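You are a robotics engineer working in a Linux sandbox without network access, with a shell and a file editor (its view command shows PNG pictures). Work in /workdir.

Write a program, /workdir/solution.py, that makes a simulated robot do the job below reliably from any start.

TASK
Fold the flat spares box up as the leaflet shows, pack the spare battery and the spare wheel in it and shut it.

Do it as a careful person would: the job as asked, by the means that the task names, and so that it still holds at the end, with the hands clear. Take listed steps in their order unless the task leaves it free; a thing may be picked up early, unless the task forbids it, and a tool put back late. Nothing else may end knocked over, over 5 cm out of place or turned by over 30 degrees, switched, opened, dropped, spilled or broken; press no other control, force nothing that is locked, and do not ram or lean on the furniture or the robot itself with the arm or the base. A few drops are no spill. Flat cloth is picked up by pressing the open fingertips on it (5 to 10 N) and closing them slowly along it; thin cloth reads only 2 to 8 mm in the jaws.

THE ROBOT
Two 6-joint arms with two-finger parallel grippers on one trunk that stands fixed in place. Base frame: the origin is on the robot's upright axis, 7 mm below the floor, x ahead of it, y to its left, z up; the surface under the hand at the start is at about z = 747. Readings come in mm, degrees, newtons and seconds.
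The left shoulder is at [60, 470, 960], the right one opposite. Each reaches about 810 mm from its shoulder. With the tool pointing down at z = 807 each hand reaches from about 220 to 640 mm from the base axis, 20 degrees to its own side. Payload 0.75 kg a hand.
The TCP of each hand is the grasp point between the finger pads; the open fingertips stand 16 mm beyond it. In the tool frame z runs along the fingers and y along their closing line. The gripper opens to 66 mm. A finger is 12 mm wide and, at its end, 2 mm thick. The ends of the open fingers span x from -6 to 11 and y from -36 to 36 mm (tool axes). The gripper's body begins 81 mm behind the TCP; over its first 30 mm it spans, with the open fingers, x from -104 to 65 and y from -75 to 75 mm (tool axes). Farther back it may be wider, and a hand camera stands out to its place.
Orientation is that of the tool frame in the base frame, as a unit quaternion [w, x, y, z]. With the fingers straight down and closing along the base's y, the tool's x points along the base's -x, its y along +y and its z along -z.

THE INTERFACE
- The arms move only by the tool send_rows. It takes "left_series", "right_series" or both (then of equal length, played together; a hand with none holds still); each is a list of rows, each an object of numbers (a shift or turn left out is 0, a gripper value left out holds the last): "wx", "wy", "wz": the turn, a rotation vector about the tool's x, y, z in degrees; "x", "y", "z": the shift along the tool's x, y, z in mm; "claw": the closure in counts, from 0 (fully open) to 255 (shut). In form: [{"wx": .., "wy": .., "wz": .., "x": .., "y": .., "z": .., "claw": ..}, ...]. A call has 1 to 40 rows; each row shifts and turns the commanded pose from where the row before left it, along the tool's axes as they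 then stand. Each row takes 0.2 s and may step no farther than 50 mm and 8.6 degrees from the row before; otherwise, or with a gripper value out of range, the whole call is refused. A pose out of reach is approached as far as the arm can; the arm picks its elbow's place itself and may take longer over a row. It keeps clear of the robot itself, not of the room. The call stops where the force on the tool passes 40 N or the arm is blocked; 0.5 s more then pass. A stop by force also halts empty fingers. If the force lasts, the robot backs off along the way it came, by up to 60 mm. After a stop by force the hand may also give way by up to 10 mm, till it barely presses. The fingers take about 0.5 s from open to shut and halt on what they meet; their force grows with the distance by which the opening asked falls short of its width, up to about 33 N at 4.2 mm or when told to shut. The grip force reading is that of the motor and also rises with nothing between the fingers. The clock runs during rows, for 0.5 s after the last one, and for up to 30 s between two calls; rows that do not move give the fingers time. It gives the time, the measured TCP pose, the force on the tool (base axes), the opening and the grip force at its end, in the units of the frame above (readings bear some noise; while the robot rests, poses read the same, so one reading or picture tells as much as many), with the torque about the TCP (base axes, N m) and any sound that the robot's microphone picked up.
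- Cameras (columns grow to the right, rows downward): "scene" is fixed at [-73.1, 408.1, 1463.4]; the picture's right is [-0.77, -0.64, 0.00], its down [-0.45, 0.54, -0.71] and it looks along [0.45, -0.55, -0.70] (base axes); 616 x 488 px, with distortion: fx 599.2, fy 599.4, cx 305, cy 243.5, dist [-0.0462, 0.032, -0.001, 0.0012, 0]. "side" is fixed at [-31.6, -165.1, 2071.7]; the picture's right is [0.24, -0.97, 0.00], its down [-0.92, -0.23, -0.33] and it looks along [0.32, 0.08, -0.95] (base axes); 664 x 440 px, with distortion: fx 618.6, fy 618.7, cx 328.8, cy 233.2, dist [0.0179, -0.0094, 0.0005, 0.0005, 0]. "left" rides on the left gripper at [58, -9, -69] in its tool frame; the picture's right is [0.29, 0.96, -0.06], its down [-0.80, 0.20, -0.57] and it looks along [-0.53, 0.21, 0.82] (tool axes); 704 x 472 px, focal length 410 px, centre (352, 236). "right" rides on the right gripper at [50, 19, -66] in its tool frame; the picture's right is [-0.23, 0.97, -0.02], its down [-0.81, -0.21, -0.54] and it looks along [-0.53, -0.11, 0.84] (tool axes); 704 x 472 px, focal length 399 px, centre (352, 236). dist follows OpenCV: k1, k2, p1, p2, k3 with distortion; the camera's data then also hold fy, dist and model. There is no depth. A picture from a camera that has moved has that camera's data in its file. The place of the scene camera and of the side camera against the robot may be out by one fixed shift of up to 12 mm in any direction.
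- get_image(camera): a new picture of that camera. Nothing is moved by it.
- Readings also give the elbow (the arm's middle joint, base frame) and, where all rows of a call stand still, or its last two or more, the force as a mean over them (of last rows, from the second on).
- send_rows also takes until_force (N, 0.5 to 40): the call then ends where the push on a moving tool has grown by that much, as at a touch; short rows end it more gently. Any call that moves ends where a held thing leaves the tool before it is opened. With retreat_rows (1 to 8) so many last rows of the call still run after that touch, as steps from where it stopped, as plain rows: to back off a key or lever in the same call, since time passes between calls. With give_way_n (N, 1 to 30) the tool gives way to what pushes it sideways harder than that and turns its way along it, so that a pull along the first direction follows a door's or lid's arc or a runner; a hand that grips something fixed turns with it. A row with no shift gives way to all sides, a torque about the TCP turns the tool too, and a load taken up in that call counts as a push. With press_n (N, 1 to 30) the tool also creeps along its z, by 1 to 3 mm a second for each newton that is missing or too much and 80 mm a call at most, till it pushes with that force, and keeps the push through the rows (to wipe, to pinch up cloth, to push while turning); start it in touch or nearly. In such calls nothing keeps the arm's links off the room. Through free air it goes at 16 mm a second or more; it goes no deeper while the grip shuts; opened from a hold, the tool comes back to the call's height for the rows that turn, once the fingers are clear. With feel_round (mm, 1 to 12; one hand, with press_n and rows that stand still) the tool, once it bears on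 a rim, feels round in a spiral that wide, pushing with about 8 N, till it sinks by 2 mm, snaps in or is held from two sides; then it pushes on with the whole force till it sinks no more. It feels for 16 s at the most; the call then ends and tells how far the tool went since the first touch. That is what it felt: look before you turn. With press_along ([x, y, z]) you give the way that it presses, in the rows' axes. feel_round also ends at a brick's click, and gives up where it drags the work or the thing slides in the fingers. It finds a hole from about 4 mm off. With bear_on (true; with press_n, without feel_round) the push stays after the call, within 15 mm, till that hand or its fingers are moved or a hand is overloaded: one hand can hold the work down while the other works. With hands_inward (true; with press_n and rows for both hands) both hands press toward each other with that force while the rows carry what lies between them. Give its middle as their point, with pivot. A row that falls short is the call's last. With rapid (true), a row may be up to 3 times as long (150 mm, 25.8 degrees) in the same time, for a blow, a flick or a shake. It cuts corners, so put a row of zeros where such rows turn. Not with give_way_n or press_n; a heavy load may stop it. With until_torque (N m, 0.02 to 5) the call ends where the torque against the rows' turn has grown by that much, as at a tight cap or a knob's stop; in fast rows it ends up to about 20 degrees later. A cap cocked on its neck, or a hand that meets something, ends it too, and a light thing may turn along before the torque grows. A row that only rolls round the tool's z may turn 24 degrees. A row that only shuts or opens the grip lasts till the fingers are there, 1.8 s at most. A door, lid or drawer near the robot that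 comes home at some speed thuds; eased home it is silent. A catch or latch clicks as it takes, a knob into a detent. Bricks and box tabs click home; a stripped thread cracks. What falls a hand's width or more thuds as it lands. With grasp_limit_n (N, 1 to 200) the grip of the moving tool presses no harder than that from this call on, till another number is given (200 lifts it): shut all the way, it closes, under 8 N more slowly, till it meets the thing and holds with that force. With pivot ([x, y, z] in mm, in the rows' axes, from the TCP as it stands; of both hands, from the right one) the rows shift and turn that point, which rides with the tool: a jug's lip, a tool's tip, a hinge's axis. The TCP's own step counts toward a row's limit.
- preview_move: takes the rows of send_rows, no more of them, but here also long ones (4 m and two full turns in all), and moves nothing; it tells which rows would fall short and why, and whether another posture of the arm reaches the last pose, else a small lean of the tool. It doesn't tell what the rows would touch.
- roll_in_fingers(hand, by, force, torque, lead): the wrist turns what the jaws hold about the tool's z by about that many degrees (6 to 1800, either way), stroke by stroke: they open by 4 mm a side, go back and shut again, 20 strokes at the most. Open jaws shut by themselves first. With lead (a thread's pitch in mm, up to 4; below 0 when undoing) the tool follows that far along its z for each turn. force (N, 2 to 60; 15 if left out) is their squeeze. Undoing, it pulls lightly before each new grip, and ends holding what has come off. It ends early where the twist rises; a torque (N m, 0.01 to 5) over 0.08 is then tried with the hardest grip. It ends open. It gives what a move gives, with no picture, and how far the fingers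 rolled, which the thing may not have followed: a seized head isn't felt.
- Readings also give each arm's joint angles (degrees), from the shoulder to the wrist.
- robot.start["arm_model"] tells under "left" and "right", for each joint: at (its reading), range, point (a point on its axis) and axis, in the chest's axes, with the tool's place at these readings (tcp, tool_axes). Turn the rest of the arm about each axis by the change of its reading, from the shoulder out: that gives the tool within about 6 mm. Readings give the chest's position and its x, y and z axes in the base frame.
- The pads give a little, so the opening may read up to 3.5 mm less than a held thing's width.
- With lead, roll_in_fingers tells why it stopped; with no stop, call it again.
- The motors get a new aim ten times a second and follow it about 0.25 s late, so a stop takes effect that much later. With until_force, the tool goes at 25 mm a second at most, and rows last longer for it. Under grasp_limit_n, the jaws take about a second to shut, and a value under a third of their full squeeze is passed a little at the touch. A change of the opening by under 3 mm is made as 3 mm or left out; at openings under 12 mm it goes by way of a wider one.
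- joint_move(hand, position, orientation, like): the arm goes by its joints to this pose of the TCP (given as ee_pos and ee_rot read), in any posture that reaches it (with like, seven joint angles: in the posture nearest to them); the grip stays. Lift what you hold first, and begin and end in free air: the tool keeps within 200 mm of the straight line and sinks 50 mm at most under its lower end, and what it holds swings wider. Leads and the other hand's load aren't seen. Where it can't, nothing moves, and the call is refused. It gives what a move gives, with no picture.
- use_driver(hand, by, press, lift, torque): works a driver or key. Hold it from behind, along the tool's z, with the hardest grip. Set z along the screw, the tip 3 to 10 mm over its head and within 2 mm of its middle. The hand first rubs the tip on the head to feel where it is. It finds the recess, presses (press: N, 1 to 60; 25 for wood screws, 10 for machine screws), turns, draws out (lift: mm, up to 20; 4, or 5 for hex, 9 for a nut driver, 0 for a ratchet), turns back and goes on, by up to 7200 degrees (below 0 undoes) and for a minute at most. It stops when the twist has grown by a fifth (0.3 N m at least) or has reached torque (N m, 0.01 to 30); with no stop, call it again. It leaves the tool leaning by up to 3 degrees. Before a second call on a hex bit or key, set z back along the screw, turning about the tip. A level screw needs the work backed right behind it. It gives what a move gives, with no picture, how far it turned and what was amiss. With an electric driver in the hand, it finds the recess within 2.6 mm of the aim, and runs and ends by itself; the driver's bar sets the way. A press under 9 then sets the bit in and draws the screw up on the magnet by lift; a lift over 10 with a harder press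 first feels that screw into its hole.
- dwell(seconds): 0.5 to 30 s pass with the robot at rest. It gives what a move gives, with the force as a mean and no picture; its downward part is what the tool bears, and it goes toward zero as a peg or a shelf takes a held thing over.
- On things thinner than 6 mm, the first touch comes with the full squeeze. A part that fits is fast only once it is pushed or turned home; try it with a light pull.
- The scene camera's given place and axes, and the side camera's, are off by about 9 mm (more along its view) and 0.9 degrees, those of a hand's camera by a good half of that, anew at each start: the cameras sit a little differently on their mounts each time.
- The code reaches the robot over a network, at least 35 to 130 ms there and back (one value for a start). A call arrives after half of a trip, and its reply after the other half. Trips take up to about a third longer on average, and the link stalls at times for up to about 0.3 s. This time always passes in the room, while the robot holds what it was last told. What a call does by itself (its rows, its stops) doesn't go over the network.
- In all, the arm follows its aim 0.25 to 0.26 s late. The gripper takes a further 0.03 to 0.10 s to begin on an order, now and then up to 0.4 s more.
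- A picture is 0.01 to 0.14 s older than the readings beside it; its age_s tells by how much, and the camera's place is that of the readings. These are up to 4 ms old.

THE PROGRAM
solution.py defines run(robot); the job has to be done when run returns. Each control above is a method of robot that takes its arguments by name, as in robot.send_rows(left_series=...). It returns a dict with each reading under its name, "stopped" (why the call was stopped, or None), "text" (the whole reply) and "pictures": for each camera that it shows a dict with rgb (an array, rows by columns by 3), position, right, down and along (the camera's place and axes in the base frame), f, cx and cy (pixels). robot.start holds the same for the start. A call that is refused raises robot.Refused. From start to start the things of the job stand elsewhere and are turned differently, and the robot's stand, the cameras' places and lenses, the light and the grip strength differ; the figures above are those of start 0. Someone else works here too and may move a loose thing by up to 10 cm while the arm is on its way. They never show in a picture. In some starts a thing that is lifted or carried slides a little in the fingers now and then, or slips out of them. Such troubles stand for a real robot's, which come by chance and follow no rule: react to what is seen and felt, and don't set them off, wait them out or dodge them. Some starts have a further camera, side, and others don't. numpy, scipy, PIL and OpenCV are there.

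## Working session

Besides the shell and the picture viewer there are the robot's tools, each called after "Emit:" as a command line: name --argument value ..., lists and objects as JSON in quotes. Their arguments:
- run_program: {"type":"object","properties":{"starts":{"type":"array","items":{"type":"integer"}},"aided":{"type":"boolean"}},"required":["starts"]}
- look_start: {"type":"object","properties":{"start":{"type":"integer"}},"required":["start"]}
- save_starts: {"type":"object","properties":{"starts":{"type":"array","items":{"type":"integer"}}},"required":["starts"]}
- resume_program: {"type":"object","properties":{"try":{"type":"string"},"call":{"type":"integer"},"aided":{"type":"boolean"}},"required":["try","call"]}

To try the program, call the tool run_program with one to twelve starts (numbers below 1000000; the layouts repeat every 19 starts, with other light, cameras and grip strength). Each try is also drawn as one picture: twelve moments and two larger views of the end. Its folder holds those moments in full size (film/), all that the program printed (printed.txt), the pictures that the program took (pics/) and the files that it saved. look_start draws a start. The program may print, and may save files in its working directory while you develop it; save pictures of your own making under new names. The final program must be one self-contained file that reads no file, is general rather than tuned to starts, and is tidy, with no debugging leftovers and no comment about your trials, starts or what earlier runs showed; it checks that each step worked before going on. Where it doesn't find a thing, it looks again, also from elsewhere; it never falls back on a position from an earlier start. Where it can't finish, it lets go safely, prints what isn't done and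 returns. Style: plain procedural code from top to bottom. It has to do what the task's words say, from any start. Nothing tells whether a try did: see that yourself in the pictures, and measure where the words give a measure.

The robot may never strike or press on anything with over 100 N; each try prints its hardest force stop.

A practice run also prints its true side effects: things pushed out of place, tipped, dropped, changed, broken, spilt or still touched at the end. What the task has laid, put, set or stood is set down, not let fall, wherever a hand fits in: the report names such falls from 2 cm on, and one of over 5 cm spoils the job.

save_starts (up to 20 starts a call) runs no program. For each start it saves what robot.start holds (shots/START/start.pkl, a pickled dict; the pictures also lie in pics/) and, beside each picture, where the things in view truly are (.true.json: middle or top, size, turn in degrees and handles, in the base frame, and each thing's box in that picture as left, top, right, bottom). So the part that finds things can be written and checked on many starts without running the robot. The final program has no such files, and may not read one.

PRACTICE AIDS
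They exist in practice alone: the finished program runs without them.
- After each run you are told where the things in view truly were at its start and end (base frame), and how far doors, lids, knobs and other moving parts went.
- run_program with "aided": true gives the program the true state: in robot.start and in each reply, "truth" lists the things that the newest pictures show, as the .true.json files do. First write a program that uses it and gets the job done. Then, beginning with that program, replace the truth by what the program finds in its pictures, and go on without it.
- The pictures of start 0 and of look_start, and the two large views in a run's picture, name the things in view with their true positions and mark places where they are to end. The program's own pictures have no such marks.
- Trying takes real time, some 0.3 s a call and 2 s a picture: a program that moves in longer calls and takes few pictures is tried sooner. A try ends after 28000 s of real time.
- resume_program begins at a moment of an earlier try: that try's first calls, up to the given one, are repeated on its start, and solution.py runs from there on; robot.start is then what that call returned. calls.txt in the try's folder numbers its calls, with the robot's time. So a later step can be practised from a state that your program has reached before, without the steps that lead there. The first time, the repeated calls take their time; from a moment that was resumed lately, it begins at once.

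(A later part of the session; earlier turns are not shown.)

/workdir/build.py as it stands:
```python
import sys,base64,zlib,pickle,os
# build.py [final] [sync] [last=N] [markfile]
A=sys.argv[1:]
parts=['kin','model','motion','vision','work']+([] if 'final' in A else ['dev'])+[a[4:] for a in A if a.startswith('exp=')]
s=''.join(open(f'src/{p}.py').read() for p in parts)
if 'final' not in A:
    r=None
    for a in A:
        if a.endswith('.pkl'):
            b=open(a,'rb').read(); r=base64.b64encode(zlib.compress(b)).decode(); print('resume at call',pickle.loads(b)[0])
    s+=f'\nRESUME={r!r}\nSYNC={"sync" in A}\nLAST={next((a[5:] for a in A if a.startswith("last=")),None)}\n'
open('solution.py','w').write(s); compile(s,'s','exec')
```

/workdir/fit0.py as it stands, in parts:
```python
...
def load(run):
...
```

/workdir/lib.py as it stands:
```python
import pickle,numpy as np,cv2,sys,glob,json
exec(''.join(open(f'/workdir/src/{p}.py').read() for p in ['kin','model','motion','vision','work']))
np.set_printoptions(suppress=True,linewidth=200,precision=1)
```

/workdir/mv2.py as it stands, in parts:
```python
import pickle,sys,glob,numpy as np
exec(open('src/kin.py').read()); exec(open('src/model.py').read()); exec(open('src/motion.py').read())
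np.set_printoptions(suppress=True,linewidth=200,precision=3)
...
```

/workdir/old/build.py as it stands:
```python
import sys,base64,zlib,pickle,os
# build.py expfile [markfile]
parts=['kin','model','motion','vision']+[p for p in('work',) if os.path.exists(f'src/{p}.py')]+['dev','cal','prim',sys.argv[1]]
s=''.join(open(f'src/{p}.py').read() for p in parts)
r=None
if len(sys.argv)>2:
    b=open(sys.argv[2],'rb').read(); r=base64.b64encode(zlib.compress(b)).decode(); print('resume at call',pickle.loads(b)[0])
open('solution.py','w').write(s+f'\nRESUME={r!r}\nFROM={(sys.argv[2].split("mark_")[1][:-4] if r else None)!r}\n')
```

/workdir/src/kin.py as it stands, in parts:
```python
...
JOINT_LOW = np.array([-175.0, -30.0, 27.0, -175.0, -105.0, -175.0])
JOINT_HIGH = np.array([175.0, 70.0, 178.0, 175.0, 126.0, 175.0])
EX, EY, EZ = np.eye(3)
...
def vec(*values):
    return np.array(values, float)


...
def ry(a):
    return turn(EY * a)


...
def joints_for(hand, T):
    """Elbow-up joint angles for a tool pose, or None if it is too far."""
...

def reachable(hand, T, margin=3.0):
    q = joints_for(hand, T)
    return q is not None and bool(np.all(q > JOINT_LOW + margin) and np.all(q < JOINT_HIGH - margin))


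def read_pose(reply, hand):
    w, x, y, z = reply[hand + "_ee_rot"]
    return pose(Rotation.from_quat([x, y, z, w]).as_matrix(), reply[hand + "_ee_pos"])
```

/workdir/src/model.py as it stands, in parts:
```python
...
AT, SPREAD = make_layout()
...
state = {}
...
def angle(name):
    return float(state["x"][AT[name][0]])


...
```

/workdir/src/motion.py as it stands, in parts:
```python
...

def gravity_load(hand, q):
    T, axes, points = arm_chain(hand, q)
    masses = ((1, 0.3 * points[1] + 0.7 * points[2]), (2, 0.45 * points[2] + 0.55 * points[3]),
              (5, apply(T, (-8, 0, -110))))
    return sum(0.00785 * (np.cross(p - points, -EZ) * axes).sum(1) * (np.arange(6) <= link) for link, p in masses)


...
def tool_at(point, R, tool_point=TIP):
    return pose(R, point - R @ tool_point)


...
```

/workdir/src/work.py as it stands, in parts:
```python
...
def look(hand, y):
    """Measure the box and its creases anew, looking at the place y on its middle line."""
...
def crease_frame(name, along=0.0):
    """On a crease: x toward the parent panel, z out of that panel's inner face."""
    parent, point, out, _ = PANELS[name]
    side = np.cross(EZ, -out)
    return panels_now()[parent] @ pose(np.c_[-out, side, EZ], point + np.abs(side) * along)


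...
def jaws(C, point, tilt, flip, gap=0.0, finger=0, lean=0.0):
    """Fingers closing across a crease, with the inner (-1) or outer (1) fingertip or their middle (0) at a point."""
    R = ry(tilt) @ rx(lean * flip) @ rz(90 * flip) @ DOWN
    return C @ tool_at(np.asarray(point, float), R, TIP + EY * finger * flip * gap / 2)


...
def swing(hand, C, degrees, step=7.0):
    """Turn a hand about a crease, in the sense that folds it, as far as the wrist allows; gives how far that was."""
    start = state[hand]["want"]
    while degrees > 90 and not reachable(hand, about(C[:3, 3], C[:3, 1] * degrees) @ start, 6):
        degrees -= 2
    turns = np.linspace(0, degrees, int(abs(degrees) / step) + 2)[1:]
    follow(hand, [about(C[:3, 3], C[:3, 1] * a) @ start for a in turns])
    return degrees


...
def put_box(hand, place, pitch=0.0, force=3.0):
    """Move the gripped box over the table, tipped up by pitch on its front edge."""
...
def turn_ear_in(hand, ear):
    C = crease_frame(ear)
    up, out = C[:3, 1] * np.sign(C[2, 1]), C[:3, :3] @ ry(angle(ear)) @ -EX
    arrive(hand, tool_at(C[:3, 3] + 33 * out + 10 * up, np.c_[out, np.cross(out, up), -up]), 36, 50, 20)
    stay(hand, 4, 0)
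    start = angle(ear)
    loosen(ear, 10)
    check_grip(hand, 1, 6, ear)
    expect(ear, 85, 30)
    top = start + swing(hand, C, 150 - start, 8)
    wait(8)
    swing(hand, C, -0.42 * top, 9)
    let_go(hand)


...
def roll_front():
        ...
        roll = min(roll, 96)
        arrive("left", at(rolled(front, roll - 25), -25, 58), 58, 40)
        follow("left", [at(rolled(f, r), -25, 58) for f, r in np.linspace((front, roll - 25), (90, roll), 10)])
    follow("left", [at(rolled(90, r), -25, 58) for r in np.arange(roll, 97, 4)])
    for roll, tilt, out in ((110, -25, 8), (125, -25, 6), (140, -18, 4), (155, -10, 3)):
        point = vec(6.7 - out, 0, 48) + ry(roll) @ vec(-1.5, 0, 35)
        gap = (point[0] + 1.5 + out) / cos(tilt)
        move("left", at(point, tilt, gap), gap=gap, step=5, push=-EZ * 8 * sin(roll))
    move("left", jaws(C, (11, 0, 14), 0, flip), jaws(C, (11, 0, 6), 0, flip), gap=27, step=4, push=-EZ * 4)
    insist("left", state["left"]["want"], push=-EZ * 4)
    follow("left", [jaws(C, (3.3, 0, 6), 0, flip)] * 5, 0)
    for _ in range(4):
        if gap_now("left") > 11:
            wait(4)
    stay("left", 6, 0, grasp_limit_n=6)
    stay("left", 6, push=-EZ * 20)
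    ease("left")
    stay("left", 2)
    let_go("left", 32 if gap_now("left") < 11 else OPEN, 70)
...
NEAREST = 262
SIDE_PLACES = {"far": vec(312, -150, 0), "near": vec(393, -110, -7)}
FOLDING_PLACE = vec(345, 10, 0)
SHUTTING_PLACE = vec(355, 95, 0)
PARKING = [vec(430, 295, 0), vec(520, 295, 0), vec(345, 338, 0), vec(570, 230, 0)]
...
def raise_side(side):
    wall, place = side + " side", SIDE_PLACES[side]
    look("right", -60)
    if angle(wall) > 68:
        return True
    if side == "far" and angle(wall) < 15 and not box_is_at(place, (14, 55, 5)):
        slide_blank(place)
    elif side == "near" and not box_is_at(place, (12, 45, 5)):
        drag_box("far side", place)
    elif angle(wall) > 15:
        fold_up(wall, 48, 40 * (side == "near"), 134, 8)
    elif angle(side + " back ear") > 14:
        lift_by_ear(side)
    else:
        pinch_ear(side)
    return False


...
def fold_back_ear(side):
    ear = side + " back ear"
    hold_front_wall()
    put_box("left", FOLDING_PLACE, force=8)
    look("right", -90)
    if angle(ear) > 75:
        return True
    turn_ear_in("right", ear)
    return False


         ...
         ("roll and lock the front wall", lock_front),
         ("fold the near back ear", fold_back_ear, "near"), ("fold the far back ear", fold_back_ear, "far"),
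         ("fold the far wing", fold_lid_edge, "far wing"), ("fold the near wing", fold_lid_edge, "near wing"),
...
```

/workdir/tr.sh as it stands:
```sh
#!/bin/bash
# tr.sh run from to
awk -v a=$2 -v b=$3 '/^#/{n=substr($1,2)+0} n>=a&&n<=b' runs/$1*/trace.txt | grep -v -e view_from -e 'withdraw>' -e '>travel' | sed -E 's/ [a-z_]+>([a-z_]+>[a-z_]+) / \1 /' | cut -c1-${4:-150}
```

```bash
cd /workdir && ./tr.sh 060_start10 620 662 170; for r in 052 053 054; do echo == $r; cut -c1-190 runs/${r}_start10/out.txt | tail -32; done
```

```text
== 15 raise the back wall
#626 get_behind_lid>put_box l g8/22 F(8,-6,-6) m(-3,-2,-2) | (354,96,0) 0 back=-0 lid=0
#627 get_behind_lid>put_box l g9/21 F(7,-6,-6) m(-3,1,-3) | (352,104,0) 16 back=-2
#629 raise_back>get_behind_lid r g0/16 F(-1,-1,-6) m(0,-2,-3) | (353,104,0) 17 lid=5 back=6
#630 get_behind_lid>put_box l g9/22 F(-9,10,10) m(-4,4,-3) | (353,100,0) 3 lid=13
#631 raise_back>push_lid r g0/16 F(-6,-31,12) m(19,-15,4) | (361,109,2) 3 lid=83 back=29 nbe=87
#632 raise_back>wait | (360,109,2) 1 lid=78 back=35 nbe=84
#633 raise_back>push_lid r g0/17 F(1,-2,6) m(-1,-4,0) | (355,104,0) 0 flap=100 lid=32
#634 raise_back>shift_hand r g0/17 F(7,3,-6) m(-3,1,-1) | (355,104,0) 0 flap=74
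#635 let_go>stay l g31/0 F(-3,5,0) m(-2,1,-4) | (355,104,0) 0
#636 let_go>shift_hand l g31/0 F(0,0,-6) m(-1,-2,-1) | (355,104,0) 0
#650 grip_wall>arrive l g46/0 F(2,-1,4) m(-1,1,-1) | (355,104,0) 0
#651 arrive>settle l g46/0 F(-4,4,3) m(-1,0,-1) | (355,104,0) 0
#652 arrive>settle l g46/0 F(0,0,-6) m(-1,-1,-1) | (355,104,0) 0
#653 arrive>settle l g46/0 F(-1,0,-6) m(0,-1,0) | (355,104,0) 0
#654 grip_wall>arrive l g46/0 F(1,0,4) m(0,2,1) | (355,104,0) 0
#655 grip_wall>stay l g9/22 F(2,-1,4) m(0,2,1) | (355,106,0) 0 inner=91
#656 get_behind_lid>put_box l g9/22 F(-6,8,7) m(0,4,0) | (354,101,0) 0
#658 raise_back>get_behind_lid r g0/17 F(-1,-2,-6) m(0,-1,-2) | (354,101,0) 0
#659 get_behind_lid>put_box l g9/21 F(-5,6,13) m(0,3,0) | (354,101,0) 0
#660 raise_back>push_lid r g0/0 F(6,3,2) m(23,-20,74) | (354,101,0) 0 flap=80 lid=103 fbe=127
    stopped in row 20 (right hand): the force on the tool passed its limit at 43 N (the readings are from after the stop); the commanded pose is now the measured one
#661 let_go>stay r g0/0 F(7,2,2) m(-1,0,0) | (354,101,0) 0 flap=77 fbe=121
#662 let_go>shift_hand r g0/0 F(6,8,-3) m(-6,0,7) | (354,101,0) 0 flap=74 lid=47 fbe=88
== 052
#401 fork 25 [20.6, -1.9, -2.3] [381.8  14.8   0.6] 16 | l g9/21 F[-8  8  9] m[ 1 -1 -1] | r g22/10 F[ -5 -10   1] m[ 0 -1 -1]
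#402 fork 58 [49.8, -2.6, -2.6] [381.4  15.    0.2] 17 | l g9/21 F[-7  6  6] m[ 1  0 -1] | r g16/12 F[-6 -7  0] m[ 0 -1 -1]
#403 fork 94 [93.0, -1.8, -3.1] [379.4  15.   -1.1] 16 | l g9/20 F[-7  5  6] m[ 1  0 -1] | r g7/15 F[-8 -4  0] m[0 1 1]
#404 fork 112 [109.4, -1.4, -2.8] [378.8  14.4  -1.1] 16 | l g9/21 F[-6  4  6] m[ 1 -1 -1] | r g3/22 F[-7 -3  1] m[0 0 1]
#407 off [56.0, -2.7, -2.7] [379.8  14.4  -0.5] 16 | l g9/21 F[-6  5  7] m[ 1 -1 -1] | r g30/0 F[ 0  0 -6] m[ 0 -1  0]
#412 down d 21 [0.1, -2.7, -2.7] [380.2  14.4  -0.5] 16 | l g9/21 F[-8  5  6] m[ 1 -1 -1] | r g60/0 F[ 2 -1  5] m[0 1 0]
#413 shut [0.0, -1.8, -2.4] [380.4  14.4  -0.3] 16 | l g9/21 F[-6  5  9] m[ 1 -1 -1] | r g37/1 F[ 1 -2  2] m[-1 -1 -1]
#414 fork 27 [48.0, 0.7, -3.5] [380.4  14.4  -0.3] 15 | l g9/21 F[-6  4  6] m[ 1 -1 -1] | r g14/7 F[-7 -3  1] m[0 1 0]
#415 fork 63 [83.9, 0.6, -2.3] [379.2  13.   -0.6] 15 | l g9/21 F[-5  1  4] m[ 0 -2 -1] | r g6/14 F[-8 -2  0] m[-2  7 -1]
#416 fork 102 [112.6, 1.0, -1.5] [377.8  11.4  -0.5] 15 | l g9/21 F[-5  1  5] m[-2 -4 -1] | r g3/14 F[-7 -6  1] m[-3  3 -1]
#417 fork 120 [121.9, 1.1, -1.6] [379.2  12.4  -0.2] 15 | l g9/21 F[-6  4  8] m[-1 -3 -1] | r g2/13 F[ -8 -14   3] m[ 0 -1  0]
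#421 off [69.7, -1.0, -2.1] [379.6  13.   -0.2] 15 | l g9/22 F[-6  3  6] m[ 0 -3 -1] | r g30/0 F[-2  0 -5] m[ 0  1 -1]
#423 placed [0.1, 0.0] [349.8 104.6   0.8] 0 | l g9/21 F[ 6 -6 -7] m[-1 -1 -1] | r g30/0 F[-1  0 -7] m[0 1 0]
MARK forked 426 t 838.0
   #439 right hand out of reach, approached as far as the arm can: row 2 (row 2: the arm would mee
   #440 right hand out of reach, approached as far as the arm can: row 1 (row 1: the arm would mee
#440 135 [51.6] [350.8 105.    0.6] 0 | l g0/16 F[ 0  1 19] m[2 1 0] | r g0/17 F[-10 -13  13] m[0 0 0]
   #441 right hand out of reach, approached as far as the arm can: row 1 (row 1: the arm would mee
#441 145 [52.6, None, 84.6] [353.8 106.    0. ] 0 | l g0/16 F[-3  7 18] m[4 1 0] | r g0/16 F[-17 -16  14] m[0 0 0]
   #442 stopped in row 3 (right hand): the force on the tool passed its limit at 51 N (the reading
#442 152 [71.0, None, 84.6] [362.4 109.8   0.2] 0 | l g0/16 F[ 4 -6  3] m[0 0 0] | r g0/0 F[ 4 10 -5] m[0 0 0]
#443 157 [70.4, None, 84.6] [365.6 114.2   8.1] 0 | l g0/17 F[ 4 -4  0] m[0 0 0] | r g0/0 F[-6 -6  2] m[-3 -3  4]
#444 held [64.4] [366.8 114.6   9. ] 0 | l g0/17 F[ 3 -4  0] m[0 0 0] | r g0/0 F[-6 -6  3] m[-2 -3  4]
#446 off [56.3, None, 84.6] [366.8 114.8   8.9] 0 | l g0/17 F[ 4 -5  0] m[0 0 0] | r g0/0 F[-1 -2 -7] m[ 0  6 13]
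#454 135 [0.9] [367.6 112.    8.1] 0 | l g0/17 F[ 3 -4 -1] m[ 0 -1  0] | r g0/0 F[10  7 -6] m[ -6  -7 -14]
#455 145 [0.9, None, 85.3] [367.6 112.    8.1] 0 | l g0/17 F[ 3 -5 -1] m[ 0 -1  0] | r g0/0 F[ 8  5 -2] m[ -7  -9 -14]
#456 152 [0.9, None, 85.3] [367.6 112.    8.1] 0 | l g0/17 F[ 3 -5  0] m[ 0 -1  0] | r g0/0 F[ 7  3 18] m[ -7 -10 -14]
#457 157 [0.9, None, 85.3] [367.6 112.    8.1] 0 | l g0/16 F[ 4 -5  0] m[ 0 -1  0] | r g0/0 F[ 4 -1 21] m[ -5 -10 -12]
#458 held [0.9] [367.6 112.    8.1] 0 | l g0/16 F[ 4 -4 -1] m[ 0 -1  0] | r g0/0 F[ 4 -1 22] m[ -6 -10 -12]
#460 off [0.9, None, 85.3] [368.  112.    8.2] 0 | l g0/17 F[ 3 -4  0] m[ 0 -1  0] | r g0/0 F[-2 -1 -6] m[ -4  -4 -13]
  T#462 end box [368.0, 112.0, 736.0] 8.0 tilt 0 near back ear 84.6, flap 69.6, near wing 56.3, far back ear 85.3, near side 89.6, far side 89.5, rim 90.3, inner 88.9, front 89.4
MARK wings 463 t 900.3
== 053
#392 off [70.8, -2.4, -4.7] [321.2  12.8   1.4] 23 | l g9/21 F[-4  4  6] m[-1 -2 -1] | r g30/0 F[-2  0 -6] m[1 1 1]
#394 placed [-4.3, -2.4] [356.2  13.8   0. ] 24 | l g9/21 F[-8  6  8] m[-4 -2 -1] | r g30/0 F[-2 -1 -6] m[1 1 2]
#402 down d 21 [0.4, -4.2, -6.4] [356.8  13.8   0. ] 24 | l g9/21 F[-8  4  8] m[-3 -2 -1] | r g66/0 F[1 1 5] m[1 0 1]
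#404 shut [7.2, -4.5, -6.3] [358.4  14.    0.5] 23 | l g9/21 F[-6  4  6] m[-2 -2 -1] | r g25/4 F[-2 -2  0] m[-1 -1  2]
#405 fork 30 [38.9, -3.8, -6.8] [358.4  13.8   0.3] 22 | l g9/21 F[-7  6  8] m[-2 -1 -1] | r g19/9 F[ -7 -11   1] m[ 2 -1  0]
#406 fork 70 [90.4, -4.2, -6.6] [355.4  14.   -1.7] 22 | l g9/21 F[-6  6  6] m[-2 -1 -1] | r g6/12 F[-7 -5  0] m[ 2  0 -1]
#407 fork 111 [129.9, -4.5, -5.2] [354.4  14.   -2.4] 23 | l g9/21 F[-6  4  6] m[-2 -1 -1] | r g2/20 F[-9 -4  0] m[ 0  1 -2]
#408 fork 130 [133.5, -4.9, -5.2] [356.   14.   -1.3] 23 | l g9/21 F[-4  4  6] m[-2 -2 -1] | r g2/21 F[-11  -6   2] m[-1  0  0]
#411 off [71.0, -3.4, -4.1] [357.2  14.   -0.6] 23 | l g9/21 F[-4  5  6] m[-1 -1 -1] | r g30/0 F[ 1 -1 -7] m[ 0  0 -1]
#419 down d 21 [0.1, -4.1, -5.7] [357.4  14.   -0.5] 23 | l g9/21 F[-4  4  6] m[-1 -1 -1] | r g66/0 F[2 1 4] m[0 0 3]
#421 shut [7.9, -5.5, -6.3] [357.8  14.8  -0.6] 23 | l g9/21 F[-6  6  8] m[-1 -1 -1] | r g28/5 F[-4 -7  3] m[ 0 -4  1]
#422 fork 27 [45.1, -4.2, -7.5] [358.2  14.6  -0.5] 23 | l g9/21 F[-5  4  8] m[-1  0 -1] | r g16/5 F[-8 -6  0] m[ 1 -1  2]
#423 fork 63 [80.4, -2.0, -6.1] [356.8  13.   -0.6] 21 | l g9/20 F[-4  1  5] m[-2 -1 -1] | r g8/14 F[-7 -3 -1] m[-1  6  1]
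#424 fork 102 [113.7, -1.5, -5.1] [356.2  12.   -0.6] 21 | l g9/20 F[-5  1  5] m[-3 -2 -1] | r g4/21 F[-6 -3  0] m[-2  5  0]
#425 fork 120 [124.0, -1.5, -5.1] [356.2  12.2  -0.6] 21 | l g9/21 F[-4  2  4] m[-3 -2 -1] | r g2/21 F[-7 -8  2] m[-1  1  1]
#429 off [72.3, -3.1, -4.6] [357.4  13.2  -0.3] 22 | l g9/21 F[-4  3  5] m[-2 -2 -2] | r g30/0 F[-1  0 -6] m[0 0 2]
#431 placed [0.0, 0.0] [359.8 103.6   0.5] 0 | l g8/21 F[ 6 -6 -7] m[ 0 -2 -3] | r g30/0 F[ 0  0 -7] m[0 0 3]
MARK forked 434 t 850.4
#447 135 [125.8] [360.2 103.6   0.5] 0 | l g0/17 F[-3  6 17] m[ 1 -1  0] | r g0/16 F[-9 -6  6] m[-3  1  2]
#448 145 [139.9, None, 84.6] [360.2 103.6   0.5] 0 | l g0/16 F[-4  6 17] m[ 0 -1  0] | r g0/16 F[-8 -5  8] m[-4  0 -1]
#449 152 [149.9, None, 84.6] [360.2 103.6   0.5] 0 | l g0/17 F[-5  6 18] m[ 0 -1  0] | r g0/17 F[-7 -3  7] m[-4  0 -2]
#450 157 [157.3, None, 84.6] [360.2 103.6   0.5] 0 | l g0/16 F[-5  6 18] m[ 0 -1  0] | r g0/16 F[-6 -3  9] m[-5 -2 -3]
#451 held [158.4] [359.8 103.6   0.5] 0 | l g0/17 F[-3  7 18] m[ 0 -1  0] | r g0/16 F[-5 -2  8] m[-5 -2 -3]
#453 off [93.9, None, 84.6] [359.8 103.6   0.5] 0 | l g0/16 F[-5  8 19] m[ 0 -1  0] | r g0/17 F[-1 -1 -7] m[-1 -1  0]
#461 135 [122.0] [359.8 103.6   0.5] 0 | l g0/16 F[-4  9 19] m[ 0 -1  0] | r g0/16 F[14  7 -1] m[ 6 -1  6]
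#462 145 [139.5, None, 85.3] [360.  103.6   0.5] 0 | l g0/17 F[-4  7 20] m[ 0 -1  0] | r g0/17 F[14  9  1] m[ 2 -2  4]
#463 152 [161.3, None, 85.3] [360.  103.6   0.5] 0 | l g0/16 F[-4  7 19] m[ 0 -1  0] | r g0/16 F[6 3 6] m[-3 -3 -3]
#464 157 [172.0, None, 85.3] [359.8 103.6   0.5] 0 | l g0/16 F[-3  6 19] m[ 0 -1  0] | r g0/17 F[6 4 8] m[-5 -4 -6]
#465 held [172.0] [359.8 103.6   0.5] 0 | l g0/17 F[-4  7 19] m[ 0 -1  0] | r g0/16 F[7 3 8] m[-5 -4 -7]
#467 off [102.0, None, 85.3] [359.8 103.6   0.5] 0 | l g0/16 F[-4  8 19] m[ 0 -1  0] | r g0/16 F[-2 -1 -6] m[-1 -1  2]
  T#469 end box [359.0, 106.0, 736.0] 0.0 tilt 0 far wing 102.0, far back ear 85.3, near back ear 84.6, near wing 93.9, flap 72.2, far side 89.5, near side 89.6, rim 90.3, inner 88.9, front 
MARK wings 470 t 914.1
== 054
#481 placed [-2.1, -1.0] [355.2 101.4  -0.1] 12 | l g9/21 F[ 6 -5 -3] m[1 1 0] | r g0/16 F[ 8  1 -4] m[-2  1  1]
#482 under [-2.1, -1.0, 72.1, 93.8, 102.0, 84.6, 85.2] [355.2 101.4  -0.1] 12 | l g9/20 F[ 7 -4 -4] m[0 0 0] | r g0/17 F[-5 -4  4] m[-3 -1  0]
#485 placed [19.4, 12.9] [354.6 102.4   0.3] 4 | l g9/20 F[-5  7 11] m[ 0  3 -1] | r g0/16 F[-1 -1 -7] m[-2 -1  0]
#486 up [90.5, 12.3, 72.1, 93.8, 101.9, 90.0, 90.0] [355.2 102.4   0.5] 2 | l g9/21 F[-3  6  9] m[-1  3 -2] | r g0/17 F[ -7 -10   1] m[-1 -2 -1]
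#487 held [90.5, 12.5, 72.1, 93.8, 101.9, 90.0, 90.0] [354.8 102.4   0.5] 1 | l g9/21 F[-4  6  8] m[-1  2 -2] | r g0/16 F[ -7 -10   1] m[-1 -2 -1]
#488 back [40.5, 0.1, 72.1, 93.8, 101.9, 87.4, 88.0] [354.8 102.4   0.5] 0 | l g9/21 F[-4  5  9] m[-1  2 -1] | r g0/17 F[-1  0  3] m[-1 -1  0]
grip 51.4 13.3
grip 33.5 12.4
MARK packed 514 t 997.3
#524 up [84.9, 3.9, 72.1, 93.8, 101.9, 89.2, 89.2] [354.6 105.    0.5] 0 | l g9/21 F[ 1 -1 14] m[-1  0  1] | r g0/16 F[-6 -9  4] m[-2 -3  0]
#525 25 [90.5, 19.2, 72.1, 93.8, 101.9, 90.1, 90.1] [354.6 105.    0.5] 0 | l g9/21 F[ 0 -2 12] m[-1  0  1] | r g0/16 F[ -6 -11   4] m[ 0 -2  1]
#526 open [90.5, 18.6, 72.0, 93.8, 101.8, 90.1, 90.1] [356.8 106.8   0. ] 0 | l g26/2 F[-8 10  3] m[ 0  4 -1] | r g0/17 F[ -6 -10   4] m[-1 -1  1]
#527 stop [90.5, 20.7, 72.0, 93.8, 101.8, 90.1, 90.1] [355.2 104.6   0.1] 0 | l g26/1 F[1 1 5] m[0 2 1] | r g0/17 F[ -6 -11   3] m[-1 -1  1]
#528 35 [90.5, 30.8, 72.0, 93.8, 101.8, 90.1, 90.1] [355.2 104.6   0.1] 0 | l g26/1 F[1 1 3] m[0 2 1] | r g0/16 F[ -6 -10   6] m[ 0 -1  1]
#529 45 [90.5, 40.9, 72.0, 93.8, 101.8, 90.1, 90.1] [355.2 104.6   0.1] 0 | l g26/1 F[1 2 4] m[0 2 1] | r g0/16 F[ -6 -10   6] m[ 0 -1  2]
#530 55 [90.5, 52.7, 72.0, 93.8, 101.8, 90.1, 90.1] [355.2 104.6   0.1] 0 | l g26/1 F[2 1 4] m[0 2 1] | r g0/16 F[ -5 -12   5] m[ 1 -2  0]
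#531 65 [90.5, 64.2, 72.0, 93.8, 101.8, 90.1, 90.1] [355.2 104.6   0.1] 0 | l g26/1 F[1 2 3] m[0 2 1] | r g0/17 F[ -6 -12   6] m[ 1 -2  1]
MARK over 532 t 1024.0
#537 above [90.7, 27.5, 159.9, 93.8, 101.8, 92.6, None] [363.2 132.4   1.7] 0 | l g64/0 F[ 2 12 -6] m[ 0 -1 -3] | r g0/16 F[ -4 -19  21] m[11  1 23]
#538 17 [75.9, 58.4, 149.3, 93.7, 101.8, 88.6, None] [363.2 132.8   1.8] 0 | l g66/0 F[1 1 5] m[-13 -11  -4] | r g0/16 F[ 2 -5  8] m[ 9  0 11]
#541 stop [54.2, 30.6, 93.4, 93.7, 101.8, 87.4, None] [361.6 132.6   1.5] 0 | l g66/0 F[ 1 -1  4] m[-13 -11  -5] | r g0/17 F[-7 -9  3] m[0 0 0]
#542 folded [57.2, 29.9, 93.3, 93.7, 101.8, 87.3, None] [360.6 145.6   0.3] 0 | l g28/0 F[-5  5 -1] m[-17 -25   0] | r g0/16 F[-4 -8  3] m[-9 15  6]
#543 in [57.2, 29.9, 93.3, 93.7, 101.8, 87.3, None] [360.8 145.6   0.1] 0 | l g28/0 F[ 2 -1  4] m[-17 -26   2] | r g0/16 F[-4 -7  4] m[-9 15  6]
#544 free [51.8, 29.9, 93.3, 93.7, 101.8, 87.3, None] [360.8 145.8   0. ] 0 | l g50/0 F[-7  7  1] m[-13 -13  -5] | r g0/17 F[1 2 2] m[2 6 3]
#545 home [51.8, 29.9, 93.3, 93.7, 101.8, 87.3, None] [360.8 145.8   0. ] 0 | l g50/0 F[ 0 -1  4] m[-18  -7 -14] | r g0/16 F[0 2 3] m[2 6 3]
#546 held [51.8, 29.9, 93.3, 93.7, 101.8, 87.3, None] [360.8 145.8   0. ] 0 | l g50/0 F[ 1 -2  5] m[-18  -7 -14] | r g0/16 F[2 2 2] m[2 6 3]
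#548 off [46.6, 28.8, 93.3, 93.7, 101.8, 87.3, None] [360.8 145.8   0. ] 0 | l g50/0 F[ 1 -1 -7] m[-11 -12  -1] | r g0/16 F[ 7  8 -5] m[2 2 0]
#549 wait [46.6, 28.8, 93.3, 93.7, 101.8, 87.3, None] [360.8 145.8   0. ] 0 | l g50/0 F[ 1 -1 -7] m[-11 -12  -1] | r g0/17 F[ 7 10 -5] m[2 2 1]
#550 wait [46.6, 28.8, 93.3, 93.7, 101.8, 87.3, None] [360.8 145.8   0. ] 0 | l g50/0 F[ 0 -1 -6] m[-11 -12  -1] | r g0/16 F[ 6  8 -5] m[2 2 1]
#551 wait [46.6, 28.8, 93.3, 93.7, 101.8, 87.3, None] [360.8 145.8   0. ] 0 | l g50/0 F[ 0  0 -6] m[-11 -12  -1] | r g0/16 F[ 6  8 -5] m[2 1 1]
  T#552 end box [361.0, 146.0, 735.0] 0.0 tilt 0 lid 28.8, near wing 93.7, far wing 101.8, flap 93.3, rim 88.3, back 46.6, inner 90.9, front 89.4, near back ear 87.3, near side 89.5, far sid
MARK shut 552 t 1115.9
```

```bash
cd /workdir && python3 - <<'E'
p='src/kin.py'; s=open(p).read()
a=s.index('def reachable'); b=s.index('def read_pose')
s=s[:a]+s[b:]
open(p,'w').write(s)
p='src/motion.py'; s=open(p).read()
s=s.replace('''def gravity_load(''','''def reachable(hand, T, margin=2.0):
    q = joints_for(hand, T)
    if q is None:
        return False
    q = q - state["x"][AT[hand + " joints"]]
    return bool(np.all(q > JOINT_LOW + margin) and np.all(q < JOINT_HIGH - margin))


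def gravity_load(''')
open(p,'w').write(s)
p='src/work.py'; s=open(p).read()
s=s.replace("C[:3, 1] * degrees) @ start, 6):","C[:3, 1] * degrees) @ start):")
s=s.replace("C[:3, 3] + 33 * out + 10 * up","C[:3, 3] + 37 * out + 9 * up").replace("swing(hand, C, 150 - start, 8)","swing(hand, C, 156 - start, 8)")
s=s.replace('''    put_box("left", FOLDING_PLACE, force=8)
    look("right", -90)
    if angle(ear) > 75:''','''    put_box("left", BACK_EAR_PLACE, force=8)
    look("right", -90)
    if angle(ear) > 83:''')
s=s.replace('''SHUTTING_PLACE = vec''','''BACK_EAR_PLACE = vec(370, 85, -7)
SHUTTING_PLACE = vec''')
s=s.replace('''jaws(C, (11, 0, 6), 0, flip)''','''jaws(C, (11, 0, 4), 0, flip)''').replace("jaws(C, (3.3, 0, 6), 0, flip)","jaws(C, (3.3, 0, 4), 0, flip)")
s=s.replace('"near": vec(393, -110, -7)','"near": vec(393, -125, -7)').replace("(12, 45, 5)","(12, 20, 5)")
open(p,'w').write(s)
E
python3 build.py sync runs/060_start10/mark_10.pkl
```

```text
resume at call 493
```

Emit:
resume_program --try "060_start10" --call 493 --aided true

```text
start 10: the program ran to its end; ended at 1370 s after 245 calls; force stops 0; side effects: none; picture: runs/061_start10/film.png
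truly, at the start (base frame, mm): flat spares box middle [390.0, -187.0, 735.0], turned 179.0 degrees; spare battery middle [449.0, 105.0, 743.0], turned -31.0 degrees; flat spares box inside top [390.0, -189.0, 737.0], turned 179.0 degrees; spare wheel middle [343.0, 54.0, 743.0], turned -85.0 degrees; flat spares box right side middle [274.0, -185.0, 735.0], turned to 0.0 degrees (shut 90.0, open 0.0); flat spares box right front ear middle [276.0, -63.0, 735.0], turned to -0.0 degrees (shut 90.0, open 0.0); flat spares box front wall middle [392.0, -66.0, 735.0], turned to -0.0 degrees (shut 90.0, open 0.0); flat spares box wall top middle [392.0, -39.0, 735.0], turned to -0.0 degrees (shut 90.0, open 0.0); flat spares box right back ear middle [272.0, -305.0, 735.0], turned to 0.0 degrees (shut 90.0, open 0.0); flat spares box back wall middle [388.0, -308.0, 735.0], turned to -0.0 degrees (shut 90.0, open 0.0); flat spares box inner wall middle [392.0, -12.0, 735.0], turned to 0.0 degrees (shut 90.0, open 0.0); flat spares box left side middle [505.0, -189.0, 735.0], turned to 0.0 degrees (shut 90.0, open 0.0); flat spares box left front ear middle [507.0, -66.0, 735.0], turned to -0.0 degrees (shut 90.0, open 0.0); flat spares box left back ear middle [503.0, -309.0, 735.0], turned to 0.0 degrees (shut 90.0, open 0.0); flat spares box right lid wing middle [280.0, -425.0, 735.0], turned to 0.0 degrees (shut 90.0, open 0.0); flat spares box lid middle [386.0, -423.0, 735.0], turned to 0.0 degrees (shut 90.0, open 0.0)
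truly, at the end (base frame, mm): flat spares box middle [365.0, 88.0, 736.0], turned 172.0 degrees; flat spares box inside top [365.0, 86.0, 737.0], turned 172.0 degrees; spare wheel middle [516.0, 302.0, 743.0], turned -85.0 degrees; flat spares box lid flap middle [317.0, -256.0, 736.0], turned to 0.0 degrees (shut 90.0, open 0.0); flat spares box wall top middle [378.0, 181.0, 784.0], turned to 86.1 degrees (shut 90.0, open 0.0); flat spares box right front ear middle [316.0, 189.0, 760.0], turned to 89.6 degrees (shut 90.0, open 0.0); flat spares box front wall middle [378.0, 184.0, 760.0], turned to 89.4 degrees (shut 90.0, open 0.0); flat spares box inner wall middle [377.0, 177.0, 760.0], turned to 93.0 degrees (shut 90.0, open 0.0); flat spares box left front ear middle [439.0, 172.0, 759.0], turned to 89.6 degrees (shut 90.0, open 0.0); flat spares box left lid wing middle [437.0, -164.0, 736.0], turned to 0.1 degrees (shut 90.0, open 0.0); flat spares box lid middle [332.0, -146.0, 735.0], turned to 0.0 degrees (shut 90.0, open 0.0); spares box leaflet middle [688.0, -343.0, 867.0], turned -88.0 degrees; flat spares box right side middle [274.0, 101.0, 760.0], turned to 89.2 degrees (shut 90.0, open 0.0); flat spares box right lid wing middle [227.0, -135.0, 736.0], turned to 0.1 degrees (shut 90.0, open 0.0)
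truly, parts that move: flat spares box right side turns from 90 (shut) to 0 (open) degrees: 0 at the start, 0 to 90 on the way, 89.2 at the end; flat spares box right front ear turns from 90 (shut) to 0 (open) degrees: -0 at the start, -0 to 89.6 on the way, 89.6 at the end; flat spares box front wall turns from 90 (shut) to 0 (open) degrees: -0 at the start, -0 to 90 on the way, 89.4 at the end; flat spares box wall top turns from 90 (shut) to 0 (open) degrees: -0 at the start, -0 to 97.4 on the way, 86.1 at the end; flat spares box right back ear turns from 90 (shut) to 0 (open) degrees: 0 at the start, -13.5 to 155.5 on the way, 89.9 at the end; flat spares box back wall turns from 90 (shut) to 0 (open) degrees: -0 at the start, -2.2 to 0.9 on the way, -0 at the end; flat spares box inner wall turns from 90 (shut) to 0 (open) degrees: 0 at the start, 0 to 108.9 on the way, 93 at the end; flat spares box left side turns from 90 (shut) to 0 (open) degrees: 0 at the start, 0 to 91.9 on the way, 90.5 at the end
```

```bash
cd /workdir && cut -c1-170 runs/061_start10/out.txt | head -70
```

```text
== 10 fold the near back ear #493 t956
 #499 look [325.2  -4.1   3. ]
 #512 look [365.8  83.5  -7. ]
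 #530 look [365.2  84.3  -7.3] nbe=90
== 11 fold the far back ear #530 t1030
 #535 look [365.2  84.7  -7.3]
 #551 look [364.8  85.9  -8.1] fbe=75
Trying to fold the far back ear: the right hand cannot reach its work.
 #573 look [364.6  86.5  -8.2] fbe=74
 #586 look [365.6  86.9  -8.1]
Trying to fold the far back ear: the right hand cannot reach its work.
 #605 look [365.8  86.9  -8.1] fbe=75
 #616 look [366.   86.9  -8. ]
Trying to fold the far back ear: the right hand cannot reach its work.
 #639 look [365.4  87.1  -8. ] fbe=76
 #650 look [366.   86.9  -8. ]
Trying to fold the far back ear: the right hand cannot reach its work.
 #671 look [366.2  86.5  -7.8] fbe=76
 #684 look [366.2  84.5  -7.8]
Trying to fold the far back ear: the right hand cannot reach its work.
 #707 look [365.8  83.5  -8.2] fbe=76
 #717 look [365.6  85.1  -8.1]
Trying to fold the far back ear: the right hand cannot reach its work.
FAILED fold the far back ear
```

```bash
cd /workdir && ./tr.sh 061_start10 531 556 150; cat > t.py <<'E'
exec(open('lib.py').read())
n,k,s=pickle.load(open('runs/061_start10/mark_11.pkl','rb')); state.update(pickle.loads(s))
for place in ((370,85,-7),(345,10,0),(345,40,0),(380,10,-10),(370,40,-8)):
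  state['x'][AT['box'][[0,1,3]]]=place
  for ear in ('near back ear','far back ear'):
    C=crease_frame(ear); up=C[:3,1]*np.sign(C[2,1])
    out=[]
    for f in (-35,40,90,156):
        o=C[:3,:3]@ry(f)@-EX
        q=joints_for('right',tool_at(C[:3,3]+37*o+9*up,np.c_[o,np.cross(o,up),-up]))
        q2=joints_for('right',tool_at(C[:3,3]+37*o+59*up,np.c_[o,np.cross(o,up),-up]))
        out.append((None if q is None else q[[1,2,5]].round(), None if q2 is None else round(q2[2])))
    print(place,ear,*out)
E
python3 t.py
```

```text
#531 fold_back_ear>put_box l g9/21 F(5,-6,1) m(-7,0,-1) | (365,87,-7) 0
#537 turn_ear_in>arrive r g36/0 F(-12,-15,0) m(-2,-2,-4) | (365,87,-7) 0
#538 arrive>settle r g36/0 F(-3,-2,-5) m(1,1,2) | (365,87,-7) 0
#539 arrive>settle r g36/0 F(16,18,-3) m(0,0,0) | (365,87,-7) 0
#540 turn_ear_in>arrive r g36/0 F(-6,-6,2) m(0,-2,0) | (365,87,-7) 0
#541 turn_ear_in>stay r g2/21 F(-12,-14,3) m(0,-2,-1) | (364,87,-8) 0
#542 turn_ear_in>swing r g2/21 F(-14,-20,0) m(2,-1,0) | (365,88,-8) 0 fbe=129
#543 turn_ear_in>wait | (365,88,-8) 0
#544 turn_ear_in>swing r g2/21 F(13,18,-5) m(1,-1,-1) | (365,88,-8) 0 fbe=75
#545 let_go>stay r g32/0 F(13,16,-4) m(1,-1,0) | (365,88,-8) 0
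#546 let_go>shift_hand r g32/0 F(-2,-2,-6) m(2,-1,0) | (365,88,-8) 0
#547 fold_back_ear>put_box l g9/21 F(5,-5,-1) m(-6,1,-1) | (365,88,-8) 0
#553 turn_ear_in>arrive r g36/0 F(3,5,3) m(-3,2,1) | (365,88,-8) 0
#554 arrive>settle r g36/0 F(-12,-16,1) m(-1,0,-1) | (365,88,-8) 0
#555 arrive>settle r g36/0 F(8,12,-4) m(2,1,1) | (365,88,-8) 0
#556 arrive>settle r g36/0 F(-9,-13,1) m(0,0,1) | (365,88,-8) 0
(370, 85, -7) near back ear (array([40., 85., 20.]), 83) (array([ 42.,  80., -59.]), 79) (array([  47.,   70., -109.]), 68) (array([  52.,   61., -172.]), 59)
(370, 85, -7) far back ear (array([ 62.,  41., -72.]), 38) (array([55., 54.,  7.]), 52) (array([59., 46., 59.]), 43) (None, None)
(345, 10, 0) near back ear (array([ 27., 109.,  10.]), 107) (array([ 30., 104., -70.]), 102) (array([  34.,   96., -119.]), 94) (array([ 36.,  91., 179.]), 89)
(345, 10, 0) far back ear (array([ 48.,  67., -83.]), 65) (array([43., 78., -4.]), 76) (array([45., 74., 49.]), 72) (array([ 52.,  59., 115.]), 57)
(345, 40, 0) near back ear (array([ 31., 102.,  12.]), 100) (array([ 33.,  97., -68.]), 95) (array([  38.,   88., -118.]), 87) (array([  41.,   82., -180.]), 81)
(345, 40, 0) far back ear (array([ 53.,  58., -80.]), 56) (array([47., 70., -2.]), 68) (array([49., 65., 51.]), 63) (array([ 59.,  47., 117.]), 44)
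(380, 10, -10) near back ear (array([ 31., 102.,  20.]), 101) (array([ 33.,  98., -60.]), 97) (array([  37.,   90., -111.]), 89) (array([  40.,   83., -173.]), 82)
(380, 10, -10) far back ear (array([ 48.,  68., -75.]), 66) (array([43., 77.,  4.]), 75) (array([46., 72., 56.]), 70) (array([ 54.,  56., 122.]), 54)
(370, 40, -8) near back ear (array([33., 97., 20.]), 95) (array([ 36.,  92., -60.]), 91) (array([  40.,   84., -110.]), 82) (array([  44.,   76., -173.]), 75)
(370, 40, -8) far back ear (array([ 52.,  60., -74.]), 58) (array([47., 70.,  5.]), 68) (array([50., 64., 57.]), 62) (array([ 59.,  46., 123.]), 43)
```

```bash
cd /workdir && python3 - <<'E'
p='src/work.py'; s=open(p).read()
s=s.replace('''BACK_EAR_PLACE = vec(370, 85, -7)''','''BACK_EAR_PLACES = {"far": FOLDING_PLACE, "near": vec(382, 10, -11)}''')
s=s.replace('''put_box("left", BACK_EAR_PLACE, force=8)''','''put_box("left", BACK_EAR_PLACES[side], force=5)''')
s=s.replace('''("fold the near back ear", fold_back_ear, "near"), ("fold the far back ear", fold_back_ear, "far"),''','''("fold the far back ear", fold_back_ear, "far"), ("fold the near back ear", fold_back_ear, "near"),''')
open(p,'w').write(s)
E
python3 build.py sync runs/060_start10/mark_10.pkl
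```

```text
resume at call 493
```

Emit:
resume_program --try "060_start10" --call 493 --aided true

```text
start 10: the program ran to its end; ended at 1496 s after 271 calls; force stops 0; side effects: none; picture: runs/062_start10/film.png
truly, at the start (base frame, mm): flat spares box middle [390.0, -187.0, 735.0], turned 179.0 degrees; spare battery middle [449.0, 105.0, 743.0], turned -31.0 degrees; flat spares box inside top [390.0, -189.0, 737.0], turned 179.0 degrees; spare wheel middle [343.0, 54.0, 743.0], turned -85.0 degrees; flat spares box right side middle [274.0, -185.0, 735.0], turned to 0.0 degrees (shut 90.0, open 0.0); flat spares box right front ear middle [276.0, -63.0, 735.0], turned to -0.0 degrees (shut 90.0, open 0.0); flat spares box front wall middle [392.0, -66.0, 735.0], turned to -0.0 degrees (shut 90.0, open 0.0); flat spares box wall top middle [392.0, -39.0, 735.0], turned to -0.0 degrees (shut 90.0, open 0.0); flat spares box right back ear middle [272.0, -305.0, 735.0], turned to 0.0 degrees (shut 90.0, open 0.0); flat spares box back wall middle [388.0, -308.0, 735.0], turned to -0.0 degrees (shut 90.0, open 0.0); flat spares box inner wall middle [392.0, -12.0, 735.0], turned to 0.0 degrees (shut 90.0, open 0.0); flat spares box left side middle [505.0, -189.0, 735.0], turned to 0.0 degrees (shut 90.0, open 0.0); flat spares box left front ear middle [507.0, -66.0, 735.0], turned to -0.0 degrees (shut 90.0, open 0.0); flat spares box left back ear middle [503.0, -309.0, 735.0], turned to 0.0 degrees (shut 90.0, open 0.0); flat spares box right lid wing middle [280.0, -425.0, 735.0], turned to 0.0 degrees (shut 90.0, open 0.0); flat spares box lid middle [386.0, -423.0, 735.0], turned to 0.0 degrees (shut 90.0, open 0.0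)
truly, at the end (base frame, mm): flat spares box middle [355.0, 106.0, 735.0], turned -180.0 degrees; flat spares box inside top [355.0, 104.0, 737.0], turned -180.0 degrees; spare wheel middle [322.0, 69.0, 746.0], turned -84.0 degrees; flat spares box wall top middle [355.0, 199.0, 784.0], turned to 88.5 degrees (shut 90.0, open 0.0); flat spares box front wall middle [355.0, 202.0, 760.0], turned to 89.4 degrees (shut 90.0, open 0.0); flat spares box inner wall middle [355.0, 195.0, 760.0], turned to 91.0 degrees (shut 90.0, open 0.0); flat spares box lid flap middle [355.0, 192.0, 761.0], turned to 87.7 degrees (shut 90.0, open 0.0); flat spares box lid middle [355.0, 100.0, 782.0], turned to 91.9 degrees (shut 90.0, open 0.0); spares box leaflet middle [688.0, -343.0, 867.0], turned -88.0 degrees; flat spares box right lid wing middle [267.0, 103.0, 763.0], turned to 87.7 degrees (shut 90.0, open 0.0); flat spares box right side middle [263.0, 105.0, 760.0], turned to 89.3 degrees (shut 90.0, open 0.0); flat spares box left lid wing middle [443.0, 103.0, 763.0], turned to 87.8 degrees (shut 90.0, open 0.0); flat spares box left side middle [446.0, 106.0, 760.0], turned to 89.6 degrees (shut 90.0, open 0.0)
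truly, parts that move: flat spares box right side turns from 90 (shut) to 0 (open) degrees: 0 at the start, 0 to 90 on the way, 89.3 at the end; flat spares box right front ear turns from 90 (shut) to 0 (open) degrees: -0 at the start, -0 to 89.6 on the way, 89.6 at the end; flat spares box front wall turns from 90 (shut) to 0 (open) degrees: -0 at the start, -0 to 90.5 on the way, 89.4 at the end; flat spares box wall top turns from 90 (shut) to 0 (open) degrees: -0 at the start, -0 to 89.9 on the way, 88.5 at the end; flat spares box right back ear turns from 90 (shut) to 0 (open) degrees: 0 at the start, -13.1 to 155.6 on the way, 89.5 at the end; flat spares box back wall turns from 90 (shut) to 0 (open) degrees: -0 at the start, -6.6 to 90.6 on the way, 89 at the end; flat spares box inner wall turns from 90 (shut) to 0 (open) degrees: 0 at the start, 0 to 91.6 on the way, 91 at the end; flat spares box left side turns from 90 (shut) to 0 (open) degrees: 0 at the start, 0 to 90.1 on the way, 89.6 at the end
```

```bash
cd /workdir && cut -c1-170 runs/062_start10/out.txt | head -70
```

```text
== 10 fold the far back ear #493 t956
 #499 look [325.2  -4.1   3. ]
 #509 look [338.8   5.9   0.1]
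 #524 look [339.6   7.1  -0.5] fbe=90
== 11 fold the near back ear #524 t1024
 #529 look [376.8   8.5 -11.1]
 #547 look [376.6   8.5 -11.3] nbe=90
== 12 fold the far wing #547 t1073
 #553 look [316.9   2.   -0.8] lid=-1
 #573 look [317.1   1.3  -0. ] fw=84
== 13 fold the near wing #573 t1134
 #579 look [354.1   0.5  -0. ] lid=-1
 #600 look [354.3   1.5  -0.8] nw=85
== 14 fold the flap #600 t1192
 #604 look [354.9   1.3  -0.8]
 #623 look [354.6   1.3  -0.5] flap=72
== 15 raise the back wall #623 t1235
 #642 look [351.   96.9  -0. ] back=40 lid=4
== 16 pack the battery #642 t1290
 #648 look [351.   96.9  -0. ]
 #672 look [351.   96.9  -0. ]
== 17 pack the wheel #674 t1339
 #680 look [351.   96.9  -0. ]
 #701 look [351.   96.9  -0. ]
== 18 shut the lid #703 t1383
 #709 look [351.   96.9  -0. ]
 #715 look [351.   96.9  -0. ]
   #751 ['tuck_flap', 'insist'] stopped in row 1 (left hand): the held thing left the tool; the commanded pose is now the measured one
 #762 look [355.  103.1  -0. ] back=89 lid=92 flap=88
DONE #762 t1492
```

```bash
cd /workdir && ./tr.sh 062_start10 623 640 150;  ./tr.sh 062_start10 720 762 150; python3 build.py sync
```

```text
#626 get_behind_lid>put_box l g8/20 F(2,-4,-6) m(-2,-1,-1) | (351,97,0) 0 back=0 lid=0
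#627 get_behind_lid>put_box l g9/21 F(8,-5,-4) m(-2,0,-1) | (350,103,0) 16 back=-2
#629 raise_back>get_behind_lid r g0/15 F(0,-1,-7) m(0,-2,-3) | (351,103,0) 17 lid=5 back=6
#630 get_behind_lid>put_box l g9/21 F(-9,9,13) m(-3,3,-1) | (350,99,0) 3 lid=13 back=23
#631 raise_back>push_lid r g0/15 F(-3,-7,4) m(1,-2,-1) | (351,99,0) 0 lid=16 back=91
#632 raise_back>wait | (351,99,0) 0
#633 raise_back>push_lid r g0/15 F(2,1,4) m(-1,-1,-1) | (351,99,0) 0 lid=4 back=40
#634 raise_back>shift_hand r g0/14 F(8,3,-6) m(-3,1,0) | (351,99,0) 0
#635 let_go>stay l g31/0 F(-4,4,2) m(-1,-1,-2) | (351,99,0) 0
#636 let_go>shift_hand l g31/0 F(0,1,-7) m(0,-2,0) | (351,99,0) 0
#720 arrive>settle l g46/0 F(7,-6,-4) m(0,-1,0) | (351,99,0) 0
#721 arrive>settle l g46/0 F(7,-7,-5) m(-1,-1,0) | (351,99,0) 0
#722 grip_wall>arrive l g46/0 F(1,-3,4) m(-1,1,1) | (351,99,0) 0
#723 grip_wall>stay l g9/21 F(1,-1,8) m(-1,1,0) | (351,100,0) 0 inner=92
#724 get_behind_lid>put_box l g9/21 F(-9,7,7) m(-3,1,0) | (352,99,0) 0
#726 shut_lid>get_behind_lid r g0/15 F(0,-2,-6) m(-2,0,-1) | (353,99,0) 0
#727 get_behind_lid>put_box l g9/21 F(-4,2,12) m(-3,1,0) | (353,99,0) 0
#728 shut_lid>push_lid r g0/15 F(-7,-11,3) m(1,0,0) | (353,99,0) 0 lid=26 back=91
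#729 _run_code>shut_lid l g26/1 F(-7,9,2) m(-1,4,-1) | (354,102,0) 0 rim=88 lid=24
#730 _run_code>shut_lid l g26/1 F(2,2,5) m(-1,3,-2) | (354,101,0) 0
#731 shut_lid>push_lid r g0/15 F(-5,-8,8) m(2,1,4) | (354,101,0) 0 lid=62 nw=87 fw=88
#732 shut_lid>shift_hand l g26/0 F(8,-3,-8) m(-2,1,-2) | (354,101,0) 0
#733 shut_lid>shift_hand l g26/0 F(0,-1,-8) m(-1,2,0) | (354,101,0) 0
#735 shut_lid>tuck_flap l g40/0 F(1,0,5) m(0,1,1) | (354,100,0) 0 flap=75 lid=71
#736 shut_lid>tuck_flap r g0/14 F(-6,-8,3) m(-1,0,-1) | (354,100,0) 0
#737 tuck_flap>settle r g0/15 F(-6,-6,3) m(0,0,-2) | (354,100,0) 0
#738 tuck_flap>settle r g0/15 F(3,2,-6) m(1,1,2) | (354,100,0) 0
#739 tuck_flap>settle r g0/15 F(-2,-4,2) m(0,2,2) | (354,100,0) 0
#740 tuck_flap>settle r g0/14 F(-5,-5,4) m(0,-1,-1) | (354,100,0) 0
#741 shut_lid>tuck_flap r g0/15 F(-8,-10,4) m(1,-3,-3) | (354,103,0) 0 flap=80
#742 tuck_flap>insist l g40/1 F(-6,7,4) m(1,2,1) | (355,103,0) 0 flap=100
#743 tuck_flap>insist l g40/0 F(-5,8,4) m(1,1,0) | (354,103,0) 0 flap=115
#744 tuck_flap>insist l g40/1 F(-7,9,4) m(-1,0,-1) | (354,103,0) 0 flap=124
#745 tuck_flap>insist l g40/1 F(2,0,4) m(-1,-1,1) | (354,103,0) 0
#746 tuck_flap>insist l g41/2 F(2,0,5) m(-1,-1,1) | (355,103,0) 0 lid=75
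#747 tuck_flap>insist l g41/2 F(2,-1,4) m(0,0,0) | (355,103,0) 0 lid=80
#748 tuck_flap>insist l g41/3 F(2,-1,5) m(0,-1,0) | (355,104,0) 0 flap=122
#749 tuck_flap>insist l g41/3 F(0,1,-6) m(0,-1,0) | (355,104,0) 0 flap=116
#750 tuck_flap>insist l g41/3 F(-8,8,2) m(0,1,1) | (355,104,0) 0 flap=96
#751 tuck_flap>insist l g40/1 F(1,-1,-1) m(1,1,-3) | (356,104,0) 0 lid=82
    stopped in row 1 (left hand): the held thing left the tool; the commanded pose is now the measured one
#752 tuck_flap>insist l g40/0 F(-7,11,3) m(1,0,-2) r g0/15 F(-6,-10,3) m(0,-3,-3) | (356,104,0) 0 back=89 flap=93 lid=84
#753 shut_lid>tuck_flap l g40/0 F(-1,-2,14) m(-3,1,-3) | (355,105,0) 0 rim=90 flap=88 lid=91
#754 tuck_flap>wait | (355,105,0) 0
#755 tuck_flap>shift_hand l g40/0 F(0,0,-6) m(1,0,-1) | (355,106,0) 0
#756 tuck_flap>shift_hand r g0/15 F(7,8,-5) m(-2,1,1) | (355,106,0) 0
```

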